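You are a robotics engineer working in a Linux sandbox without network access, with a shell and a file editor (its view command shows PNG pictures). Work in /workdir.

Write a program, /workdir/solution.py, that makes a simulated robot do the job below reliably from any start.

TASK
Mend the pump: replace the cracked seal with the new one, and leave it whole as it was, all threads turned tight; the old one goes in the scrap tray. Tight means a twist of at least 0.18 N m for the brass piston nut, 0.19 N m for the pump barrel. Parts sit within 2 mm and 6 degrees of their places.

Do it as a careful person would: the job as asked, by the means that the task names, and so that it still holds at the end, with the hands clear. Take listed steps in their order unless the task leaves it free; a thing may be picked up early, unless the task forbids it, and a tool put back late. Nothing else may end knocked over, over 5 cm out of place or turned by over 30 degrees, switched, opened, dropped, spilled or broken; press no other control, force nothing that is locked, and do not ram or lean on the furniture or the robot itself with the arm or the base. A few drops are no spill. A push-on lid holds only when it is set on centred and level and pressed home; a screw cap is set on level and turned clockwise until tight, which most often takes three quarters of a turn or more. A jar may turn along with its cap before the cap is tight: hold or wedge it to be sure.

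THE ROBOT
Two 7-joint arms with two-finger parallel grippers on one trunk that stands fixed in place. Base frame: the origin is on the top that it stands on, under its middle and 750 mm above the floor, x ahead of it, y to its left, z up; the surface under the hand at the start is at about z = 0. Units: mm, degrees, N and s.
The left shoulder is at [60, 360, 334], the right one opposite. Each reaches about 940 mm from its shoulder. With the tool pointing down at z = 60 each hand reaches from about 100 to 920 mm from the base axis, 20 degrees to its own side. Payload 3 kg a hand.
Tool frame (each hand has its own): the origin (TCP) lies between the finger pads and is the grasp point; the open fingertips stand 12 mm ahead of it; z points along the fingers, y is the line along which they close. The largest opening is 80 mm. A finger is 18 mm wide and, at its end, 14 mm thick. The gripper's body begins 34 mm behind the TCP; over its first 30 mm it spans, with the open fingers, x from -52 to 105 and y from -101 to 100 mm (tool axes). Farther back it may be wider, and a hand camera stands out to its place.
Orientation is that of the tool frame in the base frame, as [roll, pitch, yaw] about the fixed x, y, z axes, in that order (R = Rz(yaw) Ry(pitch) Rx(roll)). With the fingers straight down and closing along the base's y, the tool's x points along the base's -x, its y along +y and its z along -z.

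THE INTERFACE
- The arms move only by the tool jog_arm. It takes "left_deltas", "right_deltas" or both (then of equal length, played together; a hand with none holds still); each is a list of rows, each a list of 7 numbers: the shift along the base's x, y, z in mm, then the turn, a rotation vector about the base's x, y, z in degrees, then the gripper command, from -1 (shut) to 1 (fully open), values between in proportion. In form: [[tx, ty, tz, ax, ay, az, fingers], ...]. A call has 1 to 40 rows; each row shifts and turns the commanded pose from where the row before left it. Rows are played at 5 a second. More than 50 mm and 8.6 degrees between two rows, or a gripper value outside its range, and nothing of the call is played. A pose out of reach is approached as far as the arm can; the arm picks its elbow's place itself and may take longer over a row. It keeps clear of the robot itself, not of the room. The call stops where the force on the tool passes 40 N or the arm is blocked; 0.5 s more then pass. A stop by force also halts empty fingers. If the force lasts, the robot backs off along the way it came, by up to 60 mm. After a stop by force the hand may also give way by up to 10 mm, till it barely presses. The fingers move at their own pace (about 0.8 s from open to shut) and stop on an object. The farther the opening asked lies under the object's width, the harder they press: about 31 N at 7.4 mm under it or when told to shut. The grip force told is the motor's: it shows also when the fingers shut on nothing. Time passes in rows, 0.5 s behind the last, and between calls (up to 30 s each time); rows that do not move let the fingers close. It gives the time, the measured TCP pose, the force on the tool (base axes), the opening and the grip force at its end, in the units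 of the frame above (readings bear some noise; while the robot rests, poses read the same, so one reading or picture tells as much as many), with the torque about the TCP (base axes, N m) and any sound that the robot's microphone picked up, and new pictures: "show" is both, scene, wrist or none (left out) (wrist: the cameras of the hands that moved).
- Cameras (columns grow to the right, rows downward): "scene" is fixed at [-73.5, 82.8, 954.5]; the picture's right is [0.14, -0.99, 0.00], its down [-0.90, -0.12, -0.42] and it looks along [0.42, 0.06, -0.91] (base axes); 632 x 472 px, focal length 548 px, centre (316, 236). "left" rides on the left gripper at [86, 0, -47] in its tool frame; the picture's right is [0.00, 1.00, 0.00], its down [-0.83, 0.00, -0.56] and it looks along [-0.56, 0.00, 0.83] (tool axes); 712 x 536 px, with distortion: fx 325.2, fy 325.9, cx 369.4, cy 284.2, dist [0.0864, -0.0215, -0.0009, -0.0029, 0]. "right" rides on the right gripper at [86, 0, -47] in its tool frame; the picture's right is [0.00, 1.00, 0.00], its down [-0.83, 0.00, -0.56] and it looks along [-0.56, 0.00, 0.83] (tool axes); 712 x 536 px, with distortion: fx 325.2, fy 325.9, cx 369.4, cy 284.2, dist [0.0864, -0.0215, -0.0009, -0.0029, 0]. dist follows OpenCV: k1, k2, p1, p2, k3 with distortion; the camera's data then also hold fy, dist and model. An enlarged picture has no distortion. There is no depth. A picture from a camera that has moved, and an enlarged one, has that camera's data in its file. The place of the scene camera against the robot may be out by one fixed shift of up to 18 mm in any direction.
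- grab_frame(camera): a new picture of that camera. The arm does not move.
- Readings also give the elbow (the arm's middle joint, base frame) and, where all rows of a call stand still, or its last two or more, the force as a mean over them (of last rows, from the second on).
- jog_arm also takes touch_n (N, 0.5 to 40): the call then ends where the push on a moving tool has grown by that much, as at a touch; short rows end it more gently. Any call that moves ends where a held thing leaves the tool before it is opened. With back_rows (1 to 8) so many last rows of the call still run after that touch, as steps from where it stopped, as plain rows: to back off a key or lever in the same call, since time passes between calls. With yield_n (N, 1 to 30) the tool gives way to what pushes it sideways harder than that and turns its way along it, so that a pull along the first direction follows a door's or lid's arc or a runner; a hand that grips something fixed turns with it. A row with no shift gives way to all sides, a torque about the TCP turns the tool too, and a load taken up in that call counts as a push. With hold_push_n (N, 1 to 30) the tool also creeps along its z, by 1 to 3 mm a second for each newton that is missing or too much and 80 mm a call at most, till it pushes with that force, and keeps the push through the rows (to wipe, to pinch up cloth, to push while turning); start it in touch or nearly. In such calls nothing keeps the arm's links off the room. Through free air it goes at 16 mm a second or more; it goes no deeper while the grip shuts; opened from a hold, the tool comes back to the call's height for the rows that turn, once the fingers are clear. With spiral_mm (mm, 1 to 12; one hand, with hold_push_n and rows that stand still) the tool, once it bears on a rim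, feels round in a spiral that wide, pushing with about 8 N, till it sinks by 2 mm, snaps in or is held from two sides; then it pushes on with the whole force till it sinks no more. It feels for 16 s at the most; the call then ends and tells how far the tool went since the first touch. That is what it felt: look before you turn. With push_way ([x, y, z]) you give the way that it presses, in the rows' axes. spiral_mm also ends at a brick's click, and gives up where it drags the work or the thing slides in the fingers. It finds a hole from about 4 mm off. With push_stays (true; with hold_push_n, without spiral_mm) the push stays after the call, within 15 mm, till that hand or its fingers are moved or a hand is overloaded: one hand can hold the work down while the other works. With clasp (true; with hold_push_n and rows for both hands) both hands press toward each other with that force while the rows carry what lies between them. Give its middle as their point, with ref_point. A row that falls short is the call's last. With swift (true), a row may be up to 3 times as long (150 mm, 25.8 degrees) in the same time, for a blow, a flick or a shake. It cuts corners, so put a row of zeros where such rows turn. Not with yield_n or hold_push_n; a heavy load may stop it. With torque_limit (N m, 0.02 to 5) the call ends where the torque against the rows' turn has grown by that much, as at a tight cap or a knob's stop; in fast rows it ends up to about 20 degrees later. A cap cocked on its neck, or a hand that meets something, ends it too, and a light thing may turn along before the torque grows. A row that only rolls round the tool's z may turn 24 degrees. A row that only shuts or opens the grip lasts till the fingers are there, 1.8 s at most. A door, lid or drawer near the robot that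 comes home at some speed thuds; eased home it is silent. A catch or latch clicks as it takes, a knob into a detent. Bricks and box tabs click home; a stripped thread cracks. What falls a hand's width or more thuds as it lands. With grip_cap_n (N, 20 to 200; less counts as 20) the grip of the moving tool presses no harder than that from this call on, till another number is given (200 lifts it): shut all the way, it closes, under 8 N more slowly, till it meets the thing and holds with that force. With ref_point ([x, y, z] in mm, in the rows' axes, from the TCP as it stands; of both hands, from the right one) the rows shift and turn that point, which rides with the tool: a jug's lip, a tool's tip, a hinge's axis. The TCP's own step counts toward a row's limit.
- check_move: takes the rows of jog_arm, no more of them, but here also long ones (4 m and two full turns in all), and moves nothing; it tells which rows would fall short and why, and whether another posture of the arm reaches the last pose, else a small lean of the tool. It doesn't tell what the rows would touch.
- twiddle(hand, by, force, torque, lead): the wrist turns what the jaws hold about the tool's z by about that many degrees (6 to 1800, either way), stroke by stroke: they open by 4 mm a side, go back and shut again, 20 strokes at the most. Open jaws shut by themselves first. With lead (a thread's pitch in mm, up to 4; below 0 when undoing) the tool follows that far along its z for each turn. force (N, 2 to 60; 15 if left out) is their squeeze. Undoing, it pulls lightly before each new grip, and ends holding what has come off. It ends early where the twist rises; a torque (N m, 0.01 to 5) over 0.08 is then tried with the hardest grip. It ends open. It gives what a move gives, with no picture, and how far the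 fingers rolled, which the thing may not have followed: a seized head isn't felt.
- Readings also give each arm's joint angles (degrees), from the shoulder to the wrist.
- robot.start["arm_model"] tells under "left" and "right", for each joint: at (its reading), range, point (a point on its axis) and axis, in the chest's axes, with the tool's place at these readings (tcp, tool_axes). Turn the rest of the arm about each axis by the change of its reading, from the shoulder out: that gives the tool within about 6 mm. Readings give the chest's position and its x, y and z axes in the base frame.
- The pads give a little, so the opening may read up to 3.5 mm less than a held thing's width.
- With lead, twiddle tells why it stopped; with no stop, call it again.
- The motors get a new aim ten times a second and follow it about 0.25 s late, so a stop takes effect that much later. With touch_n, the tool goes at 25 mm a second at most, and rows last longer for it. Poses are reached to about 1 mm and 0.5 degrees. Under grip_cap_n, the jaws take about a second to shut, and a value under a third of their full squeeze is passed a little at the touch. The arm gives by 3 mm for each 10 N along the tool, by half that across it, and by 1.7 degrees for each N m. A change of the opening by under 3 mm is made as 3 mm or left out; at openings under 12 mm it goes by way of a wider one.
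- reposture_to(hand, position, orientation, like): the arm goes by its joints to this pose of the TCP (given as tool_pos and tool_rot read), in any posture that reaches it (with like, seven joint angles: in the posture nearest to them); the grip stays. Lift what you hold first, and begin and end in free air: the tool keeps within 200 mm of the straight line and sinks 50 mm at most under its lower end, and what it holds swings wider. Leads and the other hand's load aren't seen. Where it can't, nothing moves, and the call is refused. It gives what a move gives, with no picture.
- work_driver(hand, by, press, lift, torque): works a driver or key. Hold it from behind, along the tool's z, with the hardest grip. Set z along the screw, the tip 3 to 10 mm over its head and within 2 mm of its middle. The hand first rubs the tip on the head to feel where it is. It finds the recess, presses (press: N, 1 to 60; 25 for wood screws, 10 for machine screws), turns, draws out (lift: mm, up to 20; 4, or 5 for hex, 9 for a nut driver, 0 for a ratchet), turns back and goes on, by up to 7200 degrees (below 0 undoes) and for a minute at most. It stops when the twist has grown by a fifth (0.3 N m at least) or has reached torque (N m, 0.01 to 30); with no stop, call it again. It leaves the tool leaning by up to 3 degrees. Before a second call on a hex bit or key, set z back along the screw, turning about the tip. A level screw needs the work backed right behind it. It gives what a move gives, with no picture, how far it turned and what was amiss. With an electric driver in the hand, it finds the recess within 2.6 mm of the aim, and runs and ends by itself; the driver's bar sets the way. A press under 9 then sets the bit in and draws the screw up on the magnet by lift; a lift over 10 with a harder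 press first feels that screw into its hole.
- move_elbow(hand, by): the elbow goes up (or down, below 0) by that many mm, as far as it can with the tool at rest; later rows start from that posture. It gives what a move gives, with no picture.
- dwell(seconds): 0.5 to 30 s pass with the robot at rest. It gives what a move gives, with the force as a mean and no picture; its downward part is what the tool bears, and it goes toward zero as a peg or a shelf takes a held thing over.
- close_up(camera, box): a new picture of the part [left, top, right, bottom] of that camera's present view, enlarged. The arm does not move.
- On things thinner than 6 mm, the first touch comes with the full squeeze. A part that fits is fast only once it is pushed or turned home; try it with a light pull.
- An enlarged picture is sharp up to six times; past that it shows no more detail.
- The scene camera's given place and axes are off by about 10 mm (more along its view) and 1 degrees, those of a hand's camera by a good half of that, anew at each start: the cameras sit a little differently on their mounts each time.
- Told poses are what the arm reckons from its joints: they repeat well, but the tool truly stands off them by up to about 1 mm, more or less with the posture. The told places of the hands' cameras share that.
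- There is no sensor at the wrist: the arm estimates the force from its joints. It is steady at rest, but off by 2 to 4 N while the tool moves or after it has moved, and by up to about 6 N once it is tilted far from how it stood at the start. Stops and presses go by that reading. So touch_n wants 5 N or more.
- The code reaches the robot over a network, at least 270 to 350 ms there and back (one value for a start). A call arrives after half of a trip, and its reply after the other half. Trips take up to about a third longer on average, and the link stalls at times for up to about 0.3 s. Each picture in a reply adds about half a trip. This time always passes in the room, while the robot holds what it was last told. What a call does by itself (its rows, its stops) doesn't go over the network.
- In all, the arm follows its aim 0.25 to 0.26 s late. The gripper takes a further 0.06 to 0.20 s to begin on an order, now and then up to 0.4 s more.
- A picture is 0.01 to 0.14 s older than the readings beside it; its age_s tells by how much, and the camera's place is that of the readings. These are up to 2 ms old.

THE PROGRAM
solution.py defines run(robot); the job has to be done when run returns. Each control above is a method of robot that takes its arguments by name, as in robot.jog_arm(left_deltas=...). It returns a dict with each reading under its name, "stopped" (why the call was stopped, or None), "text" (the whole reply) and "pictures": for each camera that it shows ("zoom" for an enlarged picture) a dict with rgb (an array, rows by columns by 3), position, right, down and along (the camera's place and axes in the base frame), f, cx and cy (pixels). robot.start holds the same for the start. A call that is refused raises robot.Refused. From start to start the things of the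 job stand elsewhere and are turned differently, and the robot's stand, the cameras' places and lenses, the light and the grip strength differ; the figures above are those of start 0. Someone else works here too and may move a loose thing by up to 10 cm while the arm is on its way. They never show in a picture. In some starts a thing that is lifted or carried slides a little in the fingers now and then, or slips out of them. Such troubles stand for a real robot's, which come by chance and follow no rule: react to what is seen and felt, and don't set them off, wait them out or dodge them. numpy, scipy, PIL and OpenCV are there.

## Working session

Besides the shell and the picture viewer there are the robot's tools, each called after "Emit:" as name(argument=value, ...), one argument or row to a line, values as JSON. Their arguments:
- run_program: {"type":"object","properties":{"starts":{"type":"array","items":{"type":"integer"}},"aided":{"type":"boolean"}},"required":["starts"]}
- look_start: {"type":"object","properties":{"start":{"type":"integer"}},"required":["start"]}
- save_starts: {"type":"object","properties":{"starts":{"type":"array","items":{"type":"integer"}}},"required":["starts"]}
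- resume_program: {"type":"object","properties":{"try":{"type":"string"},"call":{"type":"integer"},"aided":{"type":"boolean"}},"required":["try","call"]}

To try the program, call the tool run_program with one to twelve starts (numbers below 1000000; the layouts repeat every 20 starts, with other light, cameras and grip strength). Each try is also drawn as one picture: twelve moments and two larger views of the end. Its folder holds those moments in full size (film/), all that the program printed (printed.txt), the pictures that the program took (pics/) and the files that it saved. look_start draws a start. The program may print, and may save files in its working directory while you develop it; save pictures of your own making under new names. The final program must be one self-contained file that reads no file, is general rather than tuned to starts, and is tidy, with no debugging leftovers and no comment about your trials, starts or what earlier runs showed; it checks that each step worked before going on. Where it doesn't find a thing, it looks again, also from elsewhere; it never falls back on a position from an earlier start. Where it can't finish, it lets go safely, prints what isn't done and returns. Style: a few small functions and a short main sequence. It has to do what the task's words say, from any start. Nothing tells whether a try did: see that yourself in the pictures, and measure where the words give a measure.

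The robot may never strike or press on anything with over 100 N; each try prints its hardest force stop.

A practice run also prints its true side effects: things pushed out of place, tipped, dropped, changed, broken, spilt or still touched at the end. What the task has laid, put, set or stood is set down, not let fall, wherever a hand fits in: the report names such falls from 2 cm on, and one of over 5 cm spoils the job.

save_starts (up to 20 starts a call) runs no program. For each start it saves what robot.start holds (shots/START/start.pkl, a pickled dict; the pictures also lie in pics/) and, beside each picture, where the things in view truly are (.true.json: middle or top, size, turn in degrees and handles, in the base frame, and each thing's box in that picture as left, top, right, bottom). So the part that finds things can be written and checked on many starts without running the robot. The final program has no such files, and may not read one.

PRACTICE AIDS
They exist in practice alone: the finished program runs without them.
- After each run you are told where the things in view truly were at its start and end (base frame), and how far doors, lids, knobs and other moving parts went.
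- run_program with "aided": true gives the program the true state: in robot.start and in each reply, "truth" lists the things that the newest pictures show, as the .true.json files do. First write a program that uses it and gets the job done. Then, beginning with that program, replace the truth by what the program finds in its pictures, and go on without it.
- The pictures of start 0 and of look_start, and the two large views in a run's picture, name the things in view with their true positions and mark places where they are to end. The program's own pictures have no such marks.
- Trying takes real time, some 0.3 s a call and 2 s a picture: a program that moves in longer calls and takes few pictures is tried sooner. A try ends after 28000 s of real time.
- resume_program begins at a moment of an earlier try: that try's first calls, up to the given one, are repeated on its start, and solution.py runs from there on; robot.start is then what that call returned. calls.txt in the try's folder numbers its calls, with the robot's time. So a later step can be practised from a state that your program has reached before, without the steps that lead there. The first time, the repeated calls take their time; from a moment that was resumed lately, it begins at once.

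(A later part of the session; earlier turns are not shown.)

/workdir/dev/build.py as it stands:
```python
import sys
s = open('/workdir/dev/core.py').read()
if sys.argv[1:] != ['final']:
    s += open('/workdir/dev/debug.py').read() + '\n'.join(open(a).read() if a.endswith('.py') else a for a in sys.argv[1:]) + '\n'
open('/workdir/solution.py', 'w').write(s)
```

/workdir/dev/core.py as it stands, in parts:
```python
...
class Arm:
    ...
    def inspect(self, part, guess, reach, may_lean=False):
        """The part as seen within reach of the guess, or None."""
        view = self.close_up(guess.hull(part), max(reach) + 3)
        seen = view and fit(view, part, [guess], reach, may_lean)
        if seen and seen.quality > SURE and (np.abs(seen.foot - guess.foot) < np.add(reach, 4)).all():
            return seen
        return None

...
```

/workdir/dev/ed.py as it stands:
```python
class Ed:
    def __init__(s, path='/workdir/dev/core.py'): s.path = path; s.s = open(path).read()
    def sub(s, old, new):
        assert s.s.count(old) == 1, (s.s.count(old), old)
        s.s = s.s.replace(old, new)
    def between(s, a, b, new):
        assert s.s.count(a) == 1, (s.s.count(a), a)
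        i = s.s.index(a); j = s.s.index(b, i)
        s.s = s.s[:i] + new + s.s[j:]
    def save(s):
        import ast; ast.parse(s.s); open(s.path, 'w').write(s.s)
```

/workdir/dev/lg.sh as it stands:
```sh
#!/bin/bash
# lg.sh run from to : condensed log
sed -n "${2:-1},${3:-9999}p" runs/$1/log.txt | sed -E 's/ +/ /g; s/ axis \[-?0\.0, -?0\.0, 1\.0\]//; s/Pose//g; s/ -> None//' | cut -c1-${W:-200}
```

```bash
cd /workdir && grep -n -A4 "UNTWIST" runs/039_start152/log.txt runs/04[0-2]*/log.txt | cut -c1-210 | sed -E 's/ +/ /g' | head -40; echo; W=200 dev/lg.sh 039_start152 | grep -B8 -A3 "passed its limit" | head -40
```

```text
runs/039_start152/log.txt:4: 216.3 #1 UNTWIST right [ 290. -199.8 400.1] [-104 61 152 151 -25 87 -27]
runs/039_start152/log.txt-5- 221.4 #3 move_elbow [-70 -11 134 98 8 74 -28] [290.8, 199.4, 400.4] right hand out of reach, approached as far as the arm can: row 1
runs/039_start152/log.txt-6- 226.7 #4 reposture_to [ 74 8 -7 99 1 74 -23] [290.3, 199.3, 400.4] 
runs/039_start152/log.txt-7- 230.3 #5 reposture_to [ 60 -55 -18 152 -15 83 -39] [290.3, -200.5, 400.6] 
runs/039_start152/log.txt-8- 231.4 #6 reposture_to [ 58 -55 -17 152 -14 82 -40] [289.6, -200.0, 399.4] 
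--
runs/040_start145/log.txt:177: 378.1 #62 UNTWIST right [ 289.7 -199.5 400. ] [ 148 78 -140 148 40 102 -102]
runs/040_start145/log.txt-178- 383.9 #64 move_elbow [116 13 -54 98 11 75 -29] [290.8, 199.8, 399.5] right hand out of reach, approached as far as the arm can: row 1
runs/040_start145/log.txt-179- 386.2 #65 reposture_to [ 77 8 -10 98 2 74 -23] [290.4, 199.8, 400.0] 
runs/040_start145/log.txt-180- 389.2 #66 reposture_to [ 59 -56 -18 152 -15 82 -39] [289.5, -200.3, 399.6] 
runs/040_start145/log.txt-181- 390.3 #67 reposture_to [ 58 -55 -17 152 -14 82 -40] [289.7, -199.9, 399.9] 
--
runs/041_start153/log.txt:199: 555.6 #85 UNTWIST right [ 289.8 -199.8 399.6] [-69 85 139 147 -44 109 -2]
runs/041_start153/log.txt-200- 561.2 #87 move_elbow [ 31 10 40 98 -7 74 -17] [290.0, 200.3, 400.3] right hand out of reach, approached as far as the arm can: row 1
runs/041_start153/log.txt-201- 563.5 #88 reposture_to [ 76 8 -8 98 1 74 -23] [289.6, 199.9, 399.9] 
runs/041_start153/log.txt-202- 566.3 #89 reposture_to [ 60 -56 -18 152 -15 83 -39] [290.0, -200.3, 400.2] 
runs/041_start153/log.txt-203- 567.3 #90 reposture_to [ 58 -55 -17 152 -14 82 -40] [290.1, -200.0, 400.3] 
--
runs/041_start153/log.txt:216: 593.3 #102 UNTWIST right [ 290. -199.2 399.8] [-69 85 139 147 -44 109 -2]
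runs/041_start153/log.txt-217- 599.3 #104 move_elbow [ 20 13 52 98 -10 75 -16] [290.6, 200.1, 400.1] right hand out of reach, approached as far as the arm can: row 1
runs/041_start153/log.txt-218- 602.8 #105 reposture_to [ 75 8 -8 98 1 74 -23] [290.0, 199.5, 399.2] 
runs/041_start153/log.txt-219- 605.6 #106 reposture_to [ 60 -56 -18 152 -15 83 -39] [290.0, -199.7, 400.0] 
runs/041_start153/log.txt-220- 606.6 #107 reposture_to [ 59 -55 -18 152 -14 82 -40] [290.1, -199.9, 399.7] 
--
runs/041_start153/log.txt:233: 632.6 #119 UNTWIST right [ 289.2 -199.8 398.9] [-69 85 138 147 -44 110 -1]
runs/041_start153/log.txt-234- 637.8 #121 move_elbow [ 16 14 58 98 -12 75 -14] [290.1, 199.3, 400.2] right hand out of reach, approached as far as the arm can: row 1
runs/041_start153/log.txt-235- 640.7 #122 reposture_to [ 75 8 -8 98 1 74 -23] [289.8, 200.0, 399.8] 
runs/041_start153/log.txt-236- 643.5 #123 reposture_to [ 60 -56 -18 152 -15 82 -39] [290.4, -200.3, 399.7] 
runs/041_start153/log.txt-237- 644.6 #124 reposture_to [ 58 -55 -17 152 -14 82 -40] [290.4, -200.2, 399.8] 
--
runs/041_start153/log.txt:250: 670.5 #136 UNTWIST right [ 290.4 -199.3 399.4] [-69 85 139 147 -44 109 -1]
runs/041_start153/log.txt-251- 675.9 #138 move_elbow [ 22 12 51 98 -10 75 -16] [289.2, 200.7, 400.1] right hand out of reach, approached as far as the arm can: row 1
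runs/041_start153/log.txt-252- 678.5 #139 reposture_to [ 74 8 -6 98 1 74 -23] [289.7, 199.4, 399.6] 
runs/041_start153/log.txt-253- 681.3 #140 reposture_to [ 59 -55 -18 152 -15 82 -39] [290.0, -200.1, 399.6] 
runs/041_start153/log.txt-254- 682.4 #141 reposture_to [ 58 -55 -17 152 -14 82 -40] [290.0, -200.1, 399.7] 
--
runs/041_start153/log.txt:267: 708.6 #153 UNTWIST right [ 290.6 -200.2 399.1] [-69 85 139 147 -44 109 -2]
runs/041_start153/log.txt-268- 714.0 #155 move_elbow [ 27 11 44 98 -8 74 -17] [289.7, 200.4, 400.5] right hand out of reach, approached as far as the arm can: row 1
runs/041_start153/log.txt-269- 716.5 #156 reposture_to [ 74 8 -7 98 1 74 -23] [289.9, 200.3, 400.1] 
runs/041_start153/log.txt-270- 719.3 #157 reposture_to [ 59 -56 -18 152 -15 82 -39] [289.9, -200.0, 399.3] 

 274.6 #24 way_to (Hold(barrel [ 0. 0. 25.5] 0.0 F) [286.3 108.6 -0. ] (-81.13)) | at ([289.6 200.2 400. ] -90 -0) w 80.0 0.2 q [ 58 -55 -17 152 -14 82 -40] F [ 2.1 -0.8 -0.4]
 274.6 #24 way_to (Hold(barrel [-10.8 0. 23.1] 25.0 F) [286.3 108.6 -0. ] (-81.13)) | at ([289.6 200.2 400. ] -90 -0) w 80.0 0.2 q [ 58 -55 -17 152 -14 82 -40] F [ 2.1 -0.8 -0.4]
 274.6 #24 way_to (Hold(barrel [-18. 0. 18.] 45.0 F) [286.3 108.6 -0. ] (-81.13)) | at ([289.6 200.2 400. ] -90 -0) w 80.0 0.2 q [ 58 -55 -17 152 -14 82 -40] F [ 2.1 -0.8 -0.4]
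 274.6 #24 way_to (Hold(barrel [ 8.7 0. 24. ] -20.0 F) [286.3 108.6 -0. ] (-81.13)) | at ([289.6 200.2 400. ] -90 -0) w 80.0 0.2 q [ 58 -55 -17 152 -14 82 -40] F [ 2.1 -0.8 -0.4]
 274.6 #24 take_anyhow -> False | at ([289.6 200.2 400. ] -90 -0) w 80.0 0.2 q [ 58 -55 -17 152 -14 82 -40] F [ 2.1 -0.8 -0.4]
 274.6 #24 lay_handy -> False | at ([289.6 200.2 400. ] -90 -0) w 80.0 0.2 q [ 58 -55 -17 152 -14 82 -40] F [ 2.1 -0.8 -0.4]
 274.6 #24 make_room (barrel)
 274.6 #24 coax (barrel)
 287.3 #28 >> stopped in row 9 (left hand): the force on the tool passed its limit at 40 N (the readings are from after the stop); the commanded pose is now the measured one
 287.3 #28 :: stopped in row 9 (left hand): the force on the tool passed i [295.1 98.1 63.3] [ 2. -0.1 0. ] [0.12, 0.28, 0.04] [ 53 7 -4 164 4 9 6]
 288.6 #29 :: stopped in row 2 (left hand): the force on the tool changed [295.1 98.4 63.3] [ 0.5 -0.2 -0.4] [0.2, 0.12, 0.0] [ 53 7 -4 164 4 9 6]
 289.9 #30 :: stopped in row 2 (left hand): the force on the tool changed [295.2 98.4 63.2] [ 0.9 -0.6 -0.1] [0.21, 0.18, 0.01] [ 53 7 -4 164 4 9 6]
 294.3 #31 >> stopped in row 18 (left hand): the force on the tool passed its limit at 40 N (the readings are from after the stop); the commanded pose is now the measured one
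 294.3 #31 :: stopped in row 18 (left hand): the force on the tool passed [265.9 127.4 62.3] [ 1.5 -1.4 0.2] [0.13, 0.21, 0.01] [ 54 4 -4 171 4 6 7]
 294.3 #31 PRINT Once more: stopped in row 18 (left hand): the force on the tool passed its limit at 40 N (the readings are from after the stop); the commanded pose is now the measured one
 294.3 #31 recover ()
 303.7 #34 locate (barrel)
 306.1 #37 fit barrel guess [298. 33.9 25.5] Seen([293.6 25.5 25.5] axis [-0.14, 0.99, 0.0] q0.14) err [ 15. -27.1 0.5] tilt 90 yaw -169.0
```

```bash
cd /workdir && W=190 dev/lg.sh 041_start153 | grep -v "reposture\|parked\|way_to\|q0.[0-4]" | sed -E 's/\| at (\([^)]*\)).*/\1/' | sed -n 1,90p
```

```text
 0.0 #0 PRINT Done: find the pump, the tray and the new seal
 0.0 #0 ==== STEP 1 take_off (barrel)
 0.0 #0 locate (barrel)
 352.2 #6 fit barrel guess [292.3 -56.2 25.5] Seen([293.3 -66.5 25.5] axis [0.99, 0.15, 0.0] q0.97) err [-1.3 -1.4 0.5] tilt 90 yaw 99.0
 352.2 #6 fit barrel guess [400.1 -50.4 25.5] Seen([385.6 -52.6 25.5] axis [-0.99, -0.15, -0.0] q0.64) err [-15.8 -3.5 0.5] tilt 90 yaw 99.0
 352.2 #6 take (barrel [255.4 59.8 30. ])
 352.2 #6 stand_up (barrel)
 352.2 #6 take_fallen (barrel (42) ((0 (0)) (-20 (0))))
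 367.7 #10 stand_up -> False ([290.1 200.2 400.5] -90 -0)
 367.7 #10 lay_handy (barrel)
 367.7 #10 take_anyhow (barrel)
 367.7 #10 take_fallen (barrel [54. 32.4 75.6] ((0 ..) (25 ..) (45 ..) (-20 ..)))
 378.3 #14 take_fallen (barrel [54. 32.4 75.6] ((0 range(0, 360, 15)) (25 range(0, 360, 15)) (45 range(0, 360, 15)) (-20 range(0, 360, 15))))
 391.6 #18 take_anyhow -> False ([290. 199.6 400.3] -90 -0)
 391.6 #18 lay_handy -> False ([290. 199.6 400.3] -90 -0)
 391.6 #18 make_room (barrel)
 391.6 #18 coax (barrel)
 406.5 #22 :: stopped in row 8 (left hand): the force on the tool changed [358.6 -51.6 65. ] [ 3.5 -1.2 3.9] [-0.09, 0.32, 0.39] [ 73 31 -7 121 -46 58 -33]
 407.8 #23 :: stopped in row 2 (left hand): the force on the tool changed [358.5 -50.7 64.9] [ 2.9 -1.6 3.8] [-0.05, 0.29, 0.34] [ 73 31 -7 121 -46 58 -33]
 409.1 #24 :: stopped in row 2 (left hand): the force on the tool changed [358.8 -51. 64.9] [ 3.1 -0.8 1.8] [0.01, 0.25, 0.25] [ 73 31 -7 121 -46 58 -33]
 417.5 #26 PRINT Once more: there was no room to take the barrel
 417.5 #26 recover ()
 424.5 #29 locate (barrel)
 428.1 #32 fit barrel guess [293.3 -66.5 25.5] Seen([293.9 -80.7 25.5] axis [0.99, 0.15, 0.0] q0.87) err [ 0.2 0.6 -0.5] tilt 90 yaw 99.0
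 428.1 #34 fit barrel guess [286.2 -75.2 25.5] Seen([387.8 -66.2 25.5] axis [-0.99, -0.15, 0.0] q0.73) err [-12.6 -1.2 -0.5] tilt 90 yaw 99.0
 428.1 #34 fit barrel guess [281. -82.3 25.5] Seen([293.8 -80.5 25.5] axis [0.99, 0.15, -0.0] q0.86) err [ 0.2 0.6 -0.5] tilt 90 yaw 99.0
 428.1 #34 take (barrel [255.4 59.8 30. ])
 428.1 #34 stand_up (barrel)
 428.1 #34 take_fallen (barrel (42) ((0 (0)) (-20 (0))))
 443.1 #38 stand_up -> False ([ 289.8 -200.1 399.9] 90 0)
 443.1 #38 lay_handy (barrel)
 443.1 #38 take_anyhow (barrel)
 443.1 #38 take_fallen (barrel [54. 32.4 75.6] ((0 ..) (25 ..) (45 ..) (-20 ..)))
 454.0 #42 take_fallen (barrel [54. 32.4 75.6] ((0 range(0, 360, 15)) (25 range(0, 360, 15)) (45 range(0, 360, 15)) (-20 range(0, 360, 15))))
 467.2 #46 take_anyhow -> False ([ 290. -200.2 400.2] 90 0)
 467.2 #46 lay_handy -> False ([ 290. -200.2 400.2] 90 0)
 467.2 #46 make_room (barrel)
 467.2 #46 coax (barrel)
 480.0 #50 :: stopped in row 9 (right hand): the force on the tool changed [366. -65.4 65.1] [ 2.1 -0.5 1.1] [0.16, 0.25, 0.04] [ 164 -34 -119 157 42 -21 -81]
 481.3 #51 :: stopped in row 2 (right hand): the force on the tool changed [365.9 -65.2 65.1] [ 1.8 -2.2 -0.1] [0.48, 0.27, 0.1] [ 164 -34 -119 157 42 -21 -81]
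 482.5 #52 :: stopped in row 2 (right hand): the force on the tool changed [365.8 -65.1 65.2] [ 0.6 0.6 -2.4] [0.28, 0.1, -0.07] [ 164 -34 -119 157 42 -21 -81]
 491.0 #54 PRINT Once more: there was no room to take the barrel
 491.0 #54 recover ()
 498.2 #57 locate (barrel)
 501.0 #60 fit barrel guess [293.8 -80.5 25.5] Seen([284. -97.1 25.5] axis [0.99, 0.16, -0.0] q0.97) err [-0.7 -0.4 0.5] tilt 90 yaw -80.0
 501.0 #63 fit barrel guess [280.5 -88.5 29.5] Seen([283.7 -99. 29.5] axis [0.99, 0.16, 0.0] q0.67) err [-1. -2.5 4.5] tilt 90 yaw -80.0
 501.0 #63 fit barrel guess [390.3 -82. 29.5] Seen([378.6 -83.9 29.5] axis [-0.99, -0.16, -0.0] q0.51) err [-12.7 -4.3 4.5] tilt 90 yaw -80.0
 501.0 #63 take (barrel [255.4 59.8 30. ])
 501.0 #63 stand_up (barrel)
 501.0 #63 take_fallen (barrel (42) ((0 (0)) (-20 (0))))
 501.0 #64 pick (Hold(barrel [ 8.7 0. 24. ] -20.0 F) (9.03))
 513.7 #68 fit barrel guess [283.7 -99. 29.5] Seen([281.1 -95.5 29.5] axis [0.99, 0.17, 0.0] q0.51) err [-3.7 1.6 4.5] tilt 90 yaw -80.0
 513.7 #68 PRINT Once more: the barrel is not where it was
 513.7 #68 recover ()
 530.0 #73 locate (barrel)
 532.9 #76 fit barrel guess [283.7 -99. 29.5] Seen([ 282.6 -100.1 29.5] axis [0.99, 0.17, 0.0] q0.70) err [-2.2 -3.1 4.5] tilt 90 yaw -80.0
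 532.9 #76 take (barrel [255.4 59.8 30. ])
 532.9 #76 stand_up (barrel)
 532.9 #76 take_fallen (barrel (42) ((0 (0)) (-20 (0))))
 532.9 #77 pick (Hold(barrel [ 8.7 0. 24. ] -20.0 F) (9.64))
 541.9 #81 PRINT Once more: the barrel is not where it was
 541.9 #81 recover ()
 555.6 #85 UNTWIST right [ 289.8 -199.8 399.6] [-69 85 139 147 -44 109 -2]
 561.2 #87 move_elbow [ 31 10 40 98 -7 74 -17] [290.0, 200.3, 400.3] right hand out of reach, approached as far as the arm can: row 1
 567.3 #90 locate (barrel)
 570.3 #93 fit barrel guess [ 282.6 -100.1 29.5] Seen([ 282.8 -100.2 29.5] axis [0.99, 0.17, 0.0] q0.69) err [-1.9 -3.2 4.5] tilt 90 yaw -80.0
 570.3 #93 take (barrel [255.4 59.8 30. ])
 570.3 #93 stand_up (barrel)
 570.3 #93 take_fallen (barrel (42) ((0 (0)) (-20 (0))))
 570.3 #94 pick (Hold(barrel [ 8.7 0. 24. ] -20.0 F) (9.62))
 579.5 #98 PRINT Once more: the barrel is not where it was
 579.5 #98 recover ()
 593.3 #102 UNTWIST right [ 290. -199.2 399.8] [-69 85 139 147 -44 109 -2]
 599.3 #104 move_elbow [ 20 13 52 98 -10 75 -16] [290.6, 200.1, 400.1] right hand out of reach, approached as far as the arm can: row 1
 606.6 #107 locate (barrel)
 609.6 #110 fit barrel guess [ 282.8 -100.2 29.5] Seen([ 282.6 -100.1 29.5] axis [0.99, 0.17, 0.0] q0.69) err [-2.1 -3.1 4.5] tilt 90 yaw -80.0
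 609.6 #110 take (barrel [255.4 59.8 30. ])
 609.6 #110 stand_up (barrel)
 609.6 #110 take_fallen (barrel (42) ((0 (0)) (-20 (0))))
 609.6 #111 pick (Hold(barrel [ 8.7 0. 24. ] -20.0 F) (9.55))
 618.9 #115 PRINT Once more: the barrel is not where it was
 618.9 #115 recover ()
 632.6 #119 UNTWIST right [ 289.2 -199.8 398.9] [-69 85 138 147 -44 110 -1]
 637.8 #121 move_elbow [ 16 14 58 98 -12 75 -14] [290.1, 199.3, 400.2] right hand out of reach, approached as far as the arm can: row 1
 644.6 #124 locate (barrel)
 647.5 #127 fit barrel guess [ 282.6 -100.1 29.5] Seen([282.7 -99.8 29.5] axis [0.99, 0.16, 0.0] q0.70) err [-2.1 -3. 4.5] tilt 90 yaw -80.0
 647.5 #127 take (barrel [255.4 59.8 30. ])
 647.5 #127 stand_up (barrel)
 647.5 #127 take_fallen (barrel (42) ((0 (0)) (-20 (0))))
 647.5 #128 pick (Hold(barrel [ 8.7 0. 24. ] -20.0 F) (9.42))
```

View /workdir/runs/041_start153/film.png

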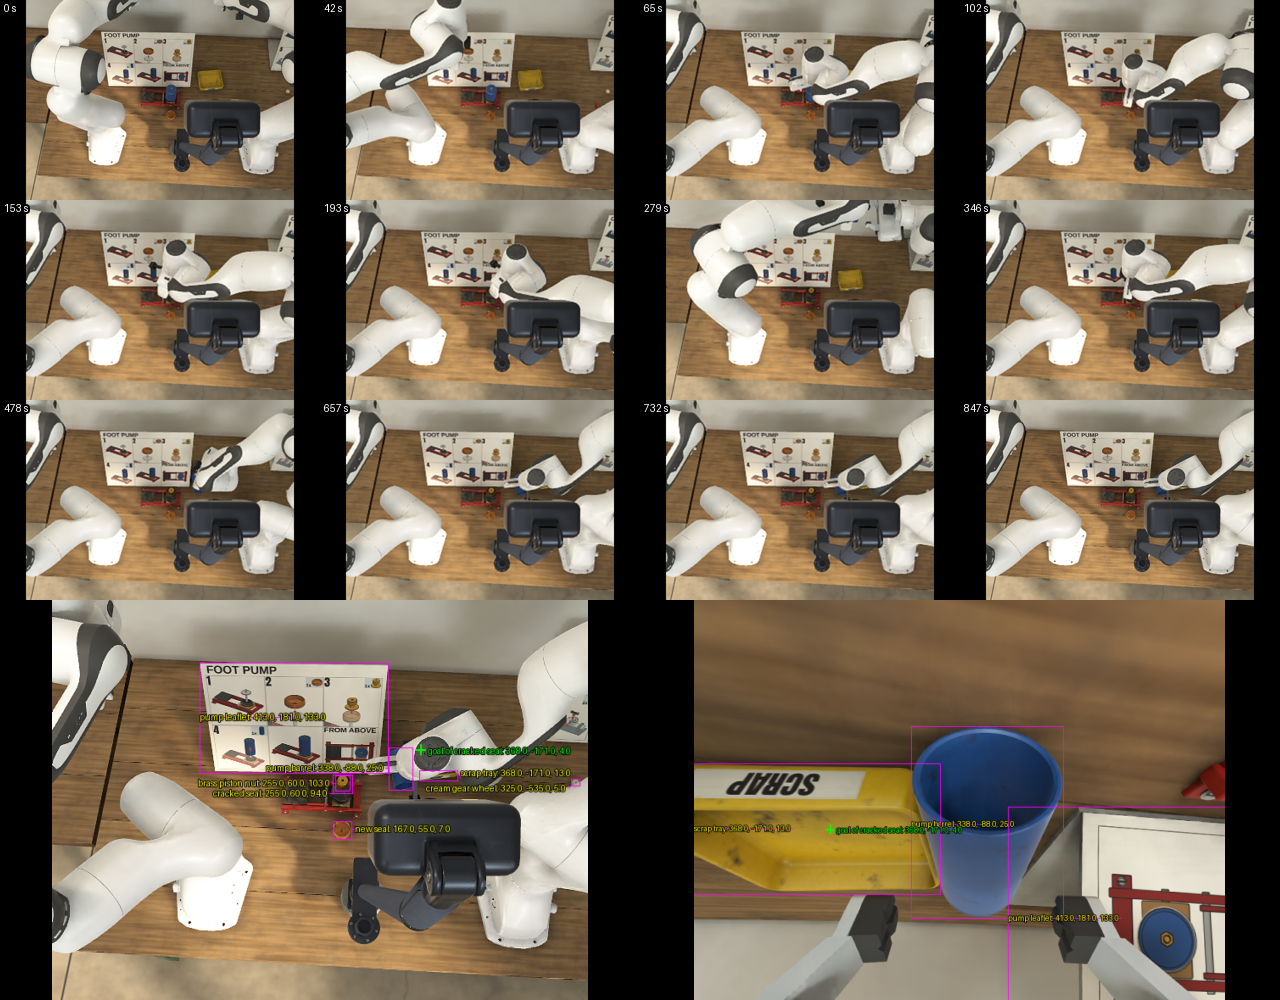

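```bash
cd /workdir && python3 - <<'E'
import sys; sys.path.insert(0,'dev')
from ed import Ed
e=Ed()
e.sub("seen = arm.inspect(part, self.bench.parts[part], (7, 7, 6 * hold.upright))","seen = arm.inspect(part, self.bench.parts[part], (7, 7, 6))")
e.save()
E
python3 dev/build.py; W=190 dev/lg.sh 040_start145 | grep -v "reposture\|parked\|way_to\|q0.[0-5]\|take_fallen\|take_anyhow\|lay_handy\|stand_up" | sed -E 's/\| at (\([^)]*\)).*/\1/' | sed -n 1,70p
```

```text
 0.0 #0 PRINT Done: find the pump, the tray and the new seal
 0.0 #0 ==== STEP 1 take_off (barrel)
 0.0 #0 locate (barrel)
 208.5 #5 fit barrel guess [401.2 -44.9 25.5] Seen([506. -62.1 25.5] axis [-0.95, 0.32, 0.0] q0.88) err [-14.2 4.9 -0.5] tilt 90 yaw -109.0
 208.5 #5 fit barrel guess [403.5 -28.1 25.5] Seen([417.2 -32.5 25.5] axis [0.95, -0.32, -0.0] q0.87) err [-0.6 0.4 -0.5] tilt 90 yaw -109.0
 208.5 #5 take (barrel [254.5 110.1 30. ])
 253.0 #17 make_room (barrel)
 253.0 #17 coax (barrel)
 268.0 #21 :: stopped in row 8 (left hand): the force on the tool changed [431.9 -34.9 65.7] [3.1 0.3 2.1] [-0.11, 0.17, 0.24] [ 65 33 -14 115 -14 51 -38]
 269.3 #22 :: stopped in row 2 (left hand): the force on the tool changed [431.7 -35.2 65.3] [1.5 0.4 0.4] [-0.02, 0.03, 0.25] [ 65 33 -14 115 -15 51 -38]
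 270.7 #23 :: stopped in row 3 (left hand): the force on the tool changed [431.2 -35.5 64.9] [2. 0.6 3.1] [-0.11, 0.07, 0.22] [ 65 33 -14 115 -15 51 -38]
 279.3 #25 PRINT Once more: there was no room to take the barrel
 279.3 #25 recover ()
 287.9 #28 locate (barrel)
 290.7 #31 fit barrel guess [506. -62.1 25.5] Seen([519.3 -58.2 25.5] axis [-0.95, 0.31, 0.0] q0.68) err [-13.1 4.5 0.5] tilt 90 yaw -108.0
 290.7 #33 fit barrel guess [419.2 -44.5 25.5] Seen([430.3 -29.3 25.5] axis [0.95, -0.31, 0.0] q0.87) err [0.7 0. 0.5] tilt 90 yaw -108.0
 290.7 #33 fit barrel guess [533. -62.7 25.5] Seen([521.1 -58.9 25.5] axis [-0.95, 0.31, -0.0] q0.66) err [-11.2 3.9 0.5] tilt 90 yaw -108.0
 290.7 #33 take (barrel [254.5 110.1 30. ])
 333.0 #45 make_room (barrel)
 333.0 #45 coax (barrel)
 348.4 #49 :: stopped in row 9 (right hand): the force on the tool changed [500. -45.2 64.5] [-1.3 -2.4 2.1] [0.3, -0.17, -0.08] [ 75 34 -41 128 83 39 -122]
 349.7 #50 :: stopped in row 2 (right hand): the force on the tool changed [499.4 -44.9 64.8] [-1.3 -1.5 1.2] [0.24, 0.1, -0.07] [ 75 33 -41 128 83 39 -122]
 351.0 #51 :: stopped in row 2 (right hand): the force on the tool changed [499.7 -45. 64.7] [-1.1 -1.8 0.6] [0.33, 0.14, -0.07] [ 75 33 -40 128 83 39 -122]
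 359.6 #53 PRINT Once more: there was no room to take the barrel
 359.6 #53 recover ()
 367.3 #56 locate (barrel)
 370.7 #61 fit barrel guess [421. -64.5 25.5] Seen([424.2 -51.2 25.5] axis [0.96, -0.28, 0.0] q0.93) err [-1. -0.2 0.5] tilt 90 yaw -106.0
 370.7 #61 take (barrel [254.5 110.1 30. ])
 378.1 #62 UNTWIST right [ 289.7 -199.5 400. ] [ 148 78 -140 148 40 102 -102]
 383.9 #64 move_elbow [116 13 -54 98 11 75 -29] [290.8, 199.8, 399.5] right hand out of reach, approached as far as the arm can: row 1
 423.8 #79 make_room (barrel)
 423.8 #79 coax (barrel)
 438.4 #83 :: stopped in row 9 (left hand): the force on the tool changed [484.8 -66. 65. ] [2.2 0.3 1.3] [-0.11, 0.32, 0.22] [ 68 35 -21 117 -28 28 -76]
 439.9 #84 :: stopped in row 3 (left hand): the force on the tool changed [484.5 -66.3 65. ] [1.3 1.3 2.2] [-0.21, 0.13, 0.08] [ 68 35 -21 117 -28 28 -75]
 441.2 #85 :: stopped in row 2 (left hand): the force on the tool changed [484.3 -65.7 65. ] [2.3 1.3 0.9] [-0.16, 0.25, 0.03] [ 68 35 -20 118 -28 28 -75]
 449.8 #87 PRINT Once more: there was no room to take the barrel
 449.8 #87 recover ()
 457.2 #90 locate (barrel)
 460.8 #96 fit barrel guess [432.8 -91.2 25.5] Seen([ 545.7 -106.1 25.5] axis [-0.96, 0.27, 0.0] q0.65) err [-13.3 3.4 -0.5] tilt 90 yaw 74.0
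 460.8 #96 fit barrel guess [441.7 -77. 25.5] Seen([455.6 -81. 25.5] axis [0.96, -0.27, -0.0] q0.73) err [ 0.6 -0.5 -0.5] tilt 90 yaw 74.0
 460.8 #96 take (barrel [254.5 110.1 30. ])
 505.3 #108 make_room (barrel)
 505.3 #108 coax (barrel)
 519.9 #112 :: stopped in row 9 (right hand): the force on the tool changed [520.3 -94. 65. ] [ 0.1 -0.9 0.9] [0.21, 0.29, 0.07] [ 21 27 10 143 9 -15 -195]
 521.4 #113 :: stopped in row 2 (right hand): the force on the tool changed [520.6 -93.5 65. ] [0.1 0.9 1.4] [0.07, 0.29, 0.01] [ 21 27 10 143 9 -15 -195]
 522.8 #114 :: stopped in row 3 (right hand): the force on the tool changed [520.1 -93.8 65. ] [ 1. -1.1 2.6] [0.11, 0.35, 0.04] [ 21 27 10 143 9 -15 -195]
 531.4 #116 PRINT Once more: there was no room to take the barrel
 531.4 #116 recover ()
 538.8 #119 locate (barrel)
 542.6 #124 fit barrel guess [455. -93.5 25.5] Seen([ 557.1 -106.8 25.5] axis [-0.96, 0.27, 0.0] q0.80) err [-14. 3.6 -0.5] tilt 90 yaw 74.0
 542.6 #124 fit barrel guess [453. -78. 25.5] Seen([466.8 -81.8 25.5] axis [0.96, -0.27, -0.0] q0.90) err [-0.1 -0.3 -0.5] tilt 90 yaw 74.0
 542.6 #124 take (barrel [254.5 110.1 30. ])
 582.7 #136 make_room (barrel)
 582.7 #136 coax (barrel)
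 600.0 #140 :: stopped in row 9 (left hand): the force on the tool changed [534.6 -94.8 65. ] [2.7 2.3 2.7] [-0.29, 0.32, 0.17] [ 65 43 -19 101 -18 40 -73]
 601.4 #141 :: stopped in row 3 (left hand): the force on the tool changed [534.6 -95.3 65. ] [2.6 0.8 3.4] [-0.15, 0.12, 0.24] [ 65 43 -19 101 -18 40 -73]
 602.8 #142 :: stopped in row 3 (left hand): the force on the tool changed [534.1 -94.9 65. ] [1.5 0.2 2. ] [-0.03, 0.16, 0.24] [ 65 43 -19 101 -19 40 -73]
 611.4 #144 PRINT Once more: there was no room to take the barrel
 611.4 #144 recover ()
 618.6 #147 locate (barrel)
 622.2 #152 fit barrel guess [ 449.9 -122.2 25.5] Seen([ 460.6 -109.1 25.5] axis [0.96, -0.26, 0.0] q0.90) err [ 0.7 -0.4 -0.5] tilt 90 yaw 74.0
 622.2 #152 fit barrel guess [ 564.8 -137.7 25.5] Seen([ 551. -133.8 25.5] axis [-0.96, 0.26, -0.0] q0.85) err [-13.1 3.5 -0.5] tilt 90 yaw 74.0
 622.2 #152 take (barrel [254.5 110.1 30. ])
 622.2 #153 pick (Hold(barrel [ 0. 0. 25.5] 0.0 F) (-15.36))
 636.5 #157 fit barrel guess [ 460.6 -109.1 25.5] Seen([ 460.9 -109.3 25.5] axis [0.96, -0.26, 0.0] q0.99) err [ 0.9 -0.6 -0.5] tilt 90 yaw 74.0
 641.6 #159 lift (Hold(barrel [-0.2 -0. 24.5] 0.0 F))
 645.2 #161 pick -> Hold(barrel [41.7 -0. -1.1] -90.2) ([ 501.2 -120.4 36.8] -15 -0)
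 645.2 #161 hand_over ([41.7 -0. -1.1] 90.20)
 684.4 #174 free_spot (Hold(barrel [ 0. 0. 87.] 0.0) (right))
 684.4 #175 free_spot -> [ 438. -123. 0.] ([ 289.9 -199.8 399.3] 90 -0)
```

Emit:
run_program(
  starts=[162,172,174,176,166,169,160,165,170,171,173,161],
  aided=true,
)

```text
start 162: the program ran to its end; ended at 1041 s after 707 calls; force stops 0; side effects: none; picture: runs/043_start162/film.png
truly, at the start (base frame, mm): new seal middle [175.0, 97.0, 7.0], turned -91.0 degrees; pump barrel middle [105.0, 10.0, 84.0], turned -90.0 degrees; pump leaflet middle [367.0, 96.0, 133.0], turned -87.0 degrees
truly, at the end (base frame, mm): new seal middle [105.0, 10.0, 94.0], turned -99.0 degrees; pump barrel middle [105.0, 10.0, 84.0], turned -33.0 degrees; cracked seal middle [64.0, -186.0, 11.0], turned -71.0 degrees; scrap tray top [65.0, -180.0, 4.0], turned -149.0 degrees; bell leaflet middle [389.0, -720.0, 133.0], turned -90.0 degrees; cream gear wheel middle [175.0, -585.0, 5.0], turned -90.0 degrees
Once more: the arm fell short
Once more: the new seal is not where it was
clock 1041, calls 707, checks 375, step 7

start 172: the program ran to its end; ended at 1010 s after 931 calls; force stops 0; side effects: none; picture: runs/043_start172/film.png
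truly, at the start (base frame, mm): new seal middle [90.0, 42.0, 7.0], turned -62.0 degrees; pump barrel middle [155.0, 110.0, 84.0], turned -90.0 degrees; scrap tray top [199.0, -47.0, 4.0], turned -105.0 degrees; pump leaflet middle [427.0, 189.0, 133.0], turned -95.0 degrees; scrap tray middle [199.0, -47.0, 13.0], turned -105.0 degrees
truly, at the end (base frame, mm): new seal middle [155.0, 110.0, 94.0], turned -135.0 degrees; pump barrel middle [155.0, 110.0, 84.0], turned 54.0 degrees; cracked seal middle [202.0, -45.0, 11.0], turned -90.0 degrees; scrap tray top [199.0, -47.0, 4.0], turned -105.0 degrees; bell leaflet middle [439.0, -620.0, 133.0], turned -90.0 degrees; cream gear wheel middle [225.0, -485.0, 5.0], turned -90.0 degrees
Once more: there is no room for the new seal
clock 1010, calls 928, checks 648, step 7

start 174: the program ran to its end; ended at 934 s after 741 calls; force stops 1, the hardest at 40 N; side effects: none; picture: runs/043_start174/film.png
truly, at the start (base frame, mm): new seal middle [21.0, -213.0, 7.0], turned 24.0 degrees; pump barrel middle [155.0, -40.0, 84.0], turned -90.0 degrees; scrap tray top [225.0, -224.0, 4.0], turned -62.0 degrees; pump leaflet middle [425.0, -76.0, 133.0], turned -86.0 degrees; bell leaflet middle [439.0, -770.0, 133.0], turned -90.0 degrees
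truly, at the end (base frame, mm): new seal middle [156.0, -40.0, 94.0], turned 24.0 degrees; brass piston nut middle [155.0, -40.0, 103.0], turned 161.0 degrees; pump barrel middle [155.0, -40.0, 84.0], turned -38.0 degrees; cracked seal middle [225.0, -227.0, 11.0], turned -75.0 degrees; scrap tray top [225.0, -224.0, 4.0], turned -62.0 degrees; bell leaflet middle [439.0, -770.0, 133.0], turned -90.0 degrees; cream gear wheel middle [225.0, -635.0, 5.0], turned -90.0 degrees; red thumb lever middle [140.0, -572.0, 8.0], turned -76.0 degrees
Once more: the nut is not where it was
Once more: stopped in row 23 (left hand): the force on the tool passed its limit at 40 N (the readings are from after the stop); the commanded pose is now the measured one
clock 934, calls 741, checks 456, step 7

start 176: the program ran to its end; ended at 829 s after 499 calls; force stops 1, the hardest at 40 N; side effects: none; picture: runs/043_start176/film.png
truly, at the start (base frame, mm): new seal middle [128.0, -25.0, 7.0], turned 102.0 degrees; pump barrel middle [155.0, 60.0, 84.0], turned -90.0 degrees; scrap tray top [156.0, -171.0, 4.0], turned -88.0 degrees; pump leaflet middle [416.0, 127.0, 133.0], turned -85.0 degrees
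truly, at the end (base frame, mm): new seal middle [155.0, 60.0, 94.0], turned 102.0 degrees; brass piston nut middle [155.0, 60.0, 103.0], turned -8.0 degrees; pump barrel middle [155.0, 60.0, 84.0], turned -37.0 degrees; cracked seal middle [161.0, -174.0, 11.0], turned -31.0 degrees; scrap tray top [156.0, -171.0, 4.0], turned -88.0 degrees; bell leaflet middle [439.0, -670.0, 133.0], turned -90.0 degrees; cream gear wheel middle [225.0, -535.0, 5.0], turned -90.0 degrees; red thumb lever middle [140.0, -472.0, 8.0], turned -76.0 degrees
Once more: stopped in row 13 (right hand): the force on the tool passed its limit at 40 N (the readings are from after the stop); the commanded pose is now the measured one
clock 829, calls 499, checks 227, step 7

start 166: the program ran to its end; ended at 755 s after 424 calls; force stops 0; side effects: none; picture: runs/043_start166/film.png
truly, at the start (base frame, mm): new seal middle [330.0, -67.0, 7.0], turned 62.0 degrees; pump barrel middle [255.0, -40.0, 84.0], turned -90.0 degrees; scrap tray top [185.0, -241.0, 4.0], turned -94.0 degrees; pump leaflet middle [498.0, -21.0, 133.0], turned -95.0 degrees; bell leaflet middle [539.0, -770.0, 133.0], turned -90.0 degrees
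truly, at the end (base frame, mm): new seal middle [255.0, -40.0, 94.0], turned 56.0 degrees; brass piston nut middle [255.0, -40.0, 103.0], turned 19.0 degrees; pump barrel middle [255.0, -40.0, 84.0], turned 93.0 degrees; cracked seal middle [190.0, -241.0, 11.0], turned -13.0 degrees; scrap tray top [185.0, -241.0, 4.0], turned -94.0 degrees; cream gear wheel middle [325.0, -635.0, 5.0], turned -90.0 degrees; red thumb lever middle [240.0, -572.0, 8.0], turned -76.0 degrees
clock 754, calls 424, checks 163, step 7

start 169: the program ran to its end; ended at 833 s after 497 calls; force stops 0; side effects: none; picture: runs/043_start169/film.png
truly, at the start (base frame, mm): new seal middle [311.0, -14.0, 7.0], turned -112.0 degrees; pump barrel middle [205.0, 60.0, 84.0], turned -90.0 degrees; scrap tray top [155.0, -137.0, 4.0], turned -83.0 degrees; pump leaflet middle [476.0, 108.0, 133.0], turned -94.0 degrees
truly, at the end (base frame, mm): brass piston nut middle [205.0, 60.0, 103.0], turned -72.0 degrees; pump barrel middle [205.0, 60.0, 84.0], turned 32.0 degrees; cracked seal middle [153.0, -143.0, 11.0], turned -131.0 degrees; scrap tray top [155.0, -137.0, 4.0], turned -83.0 degrees; bell leaflet middle [489.0, -670.0, 133.0], turned -90.0 degrees; cream gear wheel middle [275.0, -535.0, 5.0], turned -90.0 degrees; red thumb lever middle [190.0, -472.0, 8.0], turned -76.0 degrees
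Once more: the nut is not where it was
Once more: stopped in row 6 (right hand): the held thing left the tool; the commanded pose is now the measured one
clock 833, calls 497, checks 216, step 7

start 160: the program ran to its end; ended at 747 s after 412 calls; force stops 0; side effects: none; picture: runs/043_start160/film.png
truly, at the start (base frame, mm): new seal middle [239.0, 86.0, 7.0], turned -57.0 degrees; pump barrel middle [305.0, 160.0, 84.0], turned -90.0 degrees; scrap tray top [368.0, -69.0, 4.0], turned -92.0 degrees; pump leaflet middle [540.0, 111.0, 133.0], turned -91.0 degrees; scrap tray middle [368.0, -69.0, 13.0], turned -92.0 degrees
truly, at the end (base frame, mm): new seal middle [304.0, 160.0, 94.0], turned -60.0 degrees; pump barrel middle [305.0, 160.0, 84.0], turned 93.0 degrees; cracked seal middle [372.0, -64.0, 11.0], turned 145.0 degrees; scrap tray top [368.0, -69.0, 4.0], turned -92.0 degrees; cream gear wheel middle [375.0, -435.0, 5.0], turned -90.0 degrees; bell leaflet middle [589.0, -570.0, 133.0], turned -90.0 degrees; red thumb lever middle [290.0, -372.0, 8.0], turned -76.0 degrees
Once more: the nut is not where it was
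clock 747, calls 412, checks 153, step 7

start 165: the program ran to its end; ended at 739 s after 404 calls; force stops 0; side effects: none; picture: runs/043_start165/film.png
truly, at the start (base frame, mm): new seal middle [195.0, 37.0, 7.0], turned -64.0 degrees; pump barrel middle [255.0, 110.0, 84.0], turned -90.0 degrees; scrap tray top [322.0, -37.0, 4.0], turned 168.0 degrees; pump leaflet middle [527.0, 202.0, 133.0], turned -91.0 degrees
truly, at the end (base frame, mm): new seal middle [255.0, 110.0, 94.0], turned -68.0 degrees; pump barrel middle [255.0, 110.0, 84.0], turned 54.0 degrees; cracked seal middle [319.0, -41.0, 11.0], turned -28.0 degrees; scrap tray top [322.0, -37.0, 4.0], turned 168.0 degrees; bell leaflet middle [539.0, -620.0, 133.0], turned -90.0 degrees; cream gear wheel middle [325.0, -485.0, 5.0], turned -90.0 degrees; red thumb lever middle [240.0, -422.0, 8.0], turned -76.0 degrees
clock 739, calls 404, checks 149, step 7

start 170: the program ran to its end; ended at 737 s after 398 calls; force stops 0; side effects: none; picture: runs/043_start170/film.png
truly, at the start (base frame, mm): new seal middle [308.0, -23.0, 7.0], turned -107.0 degrees; pump barrel middle [305.0, 60.0, 84.0], turned -90.0 degrees; scrap tray top [326.0, -157.0, 4.0], turned -58.0 degrees; pump leaflet middle [591.0, 161.0, 133.0], turned -88.0 degrees; scrap tray middle [326.0, -157.0, 13.0], turned -58.0 degrees
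truly, at the end (base frame, mm): pump barrel middle [305.0, 60.0, 84.0], turned 106.0 degrees; cracked seal middle [322.0, -156.0, 11.0], turned -59.0 degrees; scrap tray top [326.0, -157.0, 4.0], turned -58.0 degrees; cream gear wheel middle [375.0, -535.0, 5.0], turned -90.0 degrees; red thumb lever middle [290.0, -472.0, 8.0], turned -76.0 degrees; bell leaflet middle [589.0, -670.0, 133.0], turned -90.0 degrees
clock 736, calls 398, checks 149, step 7

start 171: the program ran to its end; ended at 739 s after 405 calls; force stops 0; side effects: none; picture: runs/043_start171/film.png
truly, at the start (base frame, mm): pump barrel middle [205.0, 10.0, 84.0], turned -90.0 degrees; scrap tray top [304.0, -139.0, 4.0], turned -64.0 degrees; pump leaflet middle [489.0, 10.0, 133.0], turned -90.0 degrees; scrap tray middle [304.0, -139.0, 13.0], turned -64.0 degrees
truly, at the end (base frame, mm): new seal middle [205.0, 10.0, 94.0], turned 70.0 degrees; pump barrel middle [205.0, 10.0, 84.0], turned 93.0 degrees; cracked seal middle [307.0, -135.0, 11.0], turned 88.0 degrees; scrap tray top [304.0, -139.0, 4.0], turned -64.0 degrees; cream gear wheel middle [275.0, -585.0, 5.0], turned -90.0 degrees; bell leaflet middle [489.0, -720.0, 133.0], turned -90.0 degrees; red thumb lever middle [190.0, -522.0, 8.0], turned -76.0 degrees
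clock 739, calls 405, checks 149, step 7

start 173: the program ran to its end; ended at 783 s after 431 calls; force stops 1, the hardest at 40 N; side effects: none; picture: runs/043_start173/film.png
truly, at the start (base frame, mm): new seal middle [167.0, 55.0, 7.0], turned -108.0 degrees; pump barrel middle [255.0, 60.0, 84.0], turned -90.0 degrees; scrap tray top [364.0, -139.0, 4.0], turned -82.0 degrees; pump leaflet middle [412.0, 176.0, 133.0], turned -88.0 degrees; scrap tray middle [364.0, -139.0, 13.0], turned -82.0 degrees
truly, at the end (base frame, mm): new seal middle [255.0, 60.0, 94.0], turned -106.0 degrees; pump barrel middle [255.0, 60.0, 84.0], turned 67.0 degrees; cracked seal middle [368.0, -144.0, 11.0], turned 44.0 degrees; scrap tray top [364.0, -139.0, 4.0], turned -82.0 degrees; cream gear wheel middle [325.0, -535.0, 5.0], turned -90.0 degrees; bell leaflet middle [539.0, -670.0, 133.0], turned -90.0 degrees; red thumb lever middle [240.0, -472.0, 8.0], turned -76.0 degrees
Once more: stopped in row 13 (right hand): the force on the tool passed its limit at 40 N (the readings are from after the stop); the commanded pose is now the measured one
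clock 783, calls 431, checks 172, step 7

start 161: the program ran to its end; ended at 777 s after 408 calls; force stops 0; side effects: none; picture: runs/043_start161/film.png
truly, at the start (base frame, mm): new seal middle [257.0, 28.0, 7.0], turned -112.0 degrees; pump barrel middle [355.0, 110.0, 84.0], turned -90.0 degrees; scrap tray top [380.0, -99.0, 4.0], turned -96.0 degrees; pump leaflet middle [563.0, 35.0, 133.0], turned -90.0 degrees; scrap tray middle [380.0, -99.0, 13.0], turned -96.0 degrees
truly, at the end (base frame, mm): new seal middle [355.0, 110.0, 94.0], turned 178.0 degrees; pump barrel middle [355.0, 110.0, 84.0], turned 105.0 degrees; cracked seal middle [378.0, -97.0, 11.0], turned -108.0 degrees; scrap tray top [380.0, -99.0, 4.0], turned -96.0 degrees; red thumb lever middle [340.0, -422.0, 8.0], turned -76.0 degrees; cream gear wheel middle [425.0, -485.0, 5.0], turned -90.0 degrees; bell leaflet middle [639.0, -620.0, 133.0], turned -90.0 degrees
clock 777, calls 408, checks 149, step 7
```

```bash
cd /workdir; for r in 162 172 174 176 173; do echo "== $r"; W=230 dev/lg.sh 043_start$r | grep -B5 -A1 "PRINT Once more" | grep -v "way_to" | sed -E 's/ F \[[^]]*\]$//' | head -24; done; grep -c UNTWIST runs/043_*/log.txt; grep -l "leant" runs/043_*/log.txt
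```

```text
== 162
 241.0 #157 PRINT Done: take off the barrel
 241.0 #157 ==== STEP 2 take_off (nut)
 241.0 #157 locate (nut)
 245.9 #162 checks failed: {"the arm would meet the robot's body": 3}
 245.9 #162 >> right hand out of reach, approached as far as the arm can: row 11 (row 11: the arm would meet the robot's body; short by 10.0 mm and 7.0 degrees)
 245.9 #162 PRINT Once more: the arm fell short
 245.9 #162 recover ()
--
 532.6 #364 checks failed: {"the arm would meet the robot's body": 2}
 532.6 #364 pick (Hold(new seal [ 0. 0. 14.5] 0.0))
 541.1 #368 fit new seal guess [175.1 97.7 0. ] Seen([168.5 101.5 -0. ] q0.07) err [-65.5 57.5 -0. ] tilt 0 yaw -90.0
 541.1 #368 PRINT Once more: the new seal is not where it was
 541.1 #368 recover ()
== 172
 458.8 #651 checks failed: {"the arm would meet the robot's body": 84}
 458.8 #723 checks failed: {"the arm would meet the robot's body": 72}
 458.8 #723 set_down (None)
 458.8 #723 PRINT Once more: there is no room for the new seal
 458.8 #723 recover ()
== 174
 551.5 #503 pick (Hold(nut [ 0. 0. 25.] 0.0))
 558.7 #507 fit nut guess [246.9 43.8 0. ] Seen([243.6 34.1 -3.7] q0.05) err [-19.4 81.1 -3.7] tilt 0 yaw 157.0
 558.7 #507 PRINT Once more: the nut is not where it was
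 558.7 #507 recover ()
--
 700.5 #575 stroke (nut -5.61 -257.61 1.50 20) | at ([154.9 -40. 113.3] -258 -0) w 24.4 16.4 q [ 49 4 27 154 -4 22 -178]
 707.7 #576 stroke (nut -5.61 -257.61 1.50 20) | at ([154.9 -39.8 113.5] -257 -0) w 24.4 16.2 q [ 48 4 28 154 -5 23 -177]
 714.8 #577 stroke (nut -5.61 -257.61 1.50 20) | at ([155. -40.3 113.5] -258 -0) w 24.6 16.4 q [ 47 4 28 154 -5 23 -178]
 721.3 #578 >> stopped in row 23 (left hand): the force on the tool passed its limit at 40 N (the readings are from after the stop); the commanded pose is now the measured one
 721.3 #578 :: stopped in row 23 (left hand): the force on the tool passed [155.5 -40. 114.1] [-1.6 0.2 0.7] [-0.09, -0.31, -0.03] [ 46 4 29 154 -4 22 -83]
 721.3 #578 PRINT Once more: stopped in row 23 (left hand): the force on the tool passed its limit at 40 N (the readings are from after the stop); the commanded pose is now the measured one
 721.3 #578 recover ()
== 176
 271.4 #162 stroke (nut 6.28 258.28) | at ([155.1 60.1 115.3] 258 -0) w 23.5 38.2 q [ 60 6 16 151 -4 24 -178]
 280.9 #165 stroke (nut 6.28 258.28) | at ([155.1 60.1 114.9] 258 -0) w 23.5 37.9 q [ 59 6 17 151 -4 24 -178]
 290.1 #168 stroke (nut 6.28 258.28) | at ([155.2 60.5 115.4] 259 -0) w 23.5 38.1 q [ 58 6 18 150 -5 24 -178]
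 296.7 #171 >> stopped in row 13 (right hand): the force on the tool passed its limit at 40 N (the readings are from after the stop); the commanded pose is now the measured one
 296.7 #171 :: stopped in row 13 (right hand): the force on the tool passed [154.9 60.1 114.8] [0.9 0.8 1. ] [-0.03, -0.04, 0.09] [ 81 6 -4 151 0 24 72]
 296.7 #171 PRINT Once more: stopped in row 13 (right hand): the force on the tool passed its limit at 40 N (the readings are from after the stop); the commanded pose is now the measured one
 296.7 #171 recover ()
== 173
 291.2 #166 stroke (nut -5.88 246.12) | at ([254.8 60.1 115.1] 246 0) w 23.7 34.8 q [ 48 10 16 145 -6 26 -176]
 300.6 #169 stroke (nut -5.88 246.12) | at ([255. 60. 115.2] 247 0) w 23.7 34.6 q [ 46 10 18 145 -7 26 -177]
 310.0 #172 stroke (nut -5.88 246.12) | at ([255.2 60.5 114.9] 246 0) w 23.3 35.2 q [ 46 10 18 144 -7 26 -176]
 316.8 #175 >> stopped in row 13 (right hand): the force on the tool passed its limit at 40 N (the readings are from after the stop); the commanded pose is now the measured one
 316.8 #175 :: stopped in row 13 (right hand): the force on the tool passed [254.2 59.8 115.2] [-1.9 -2.6 2.2] [0.17, -0.04, -0.13] [ 80 10 -14 145 6 26 68]
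 316.8 #175 PRINT Once more: stopped in row 13 (right hand): the force on the tool passed its limit at 40 N (the readings are from after the stop); the commanded pose is now the measured one
 316.8 #175 recover ()
runs/043_start160/log.txt:0
runs/043_start161/log.txt:2
runs/043_start162/log.txt:0
runs/043_start165/log.txt:0
runs/043_start166/log.txt:0
runs/043_start169/log.txt:0
runs/043_start170/log.txt:0
runs/043_start171/log.txt:1
runs/043_start172/log.txt:1
runs/043_start173/log.txt:0
runs/043_start174/log.txt:0
runs/043_start176/log.txt:0
```

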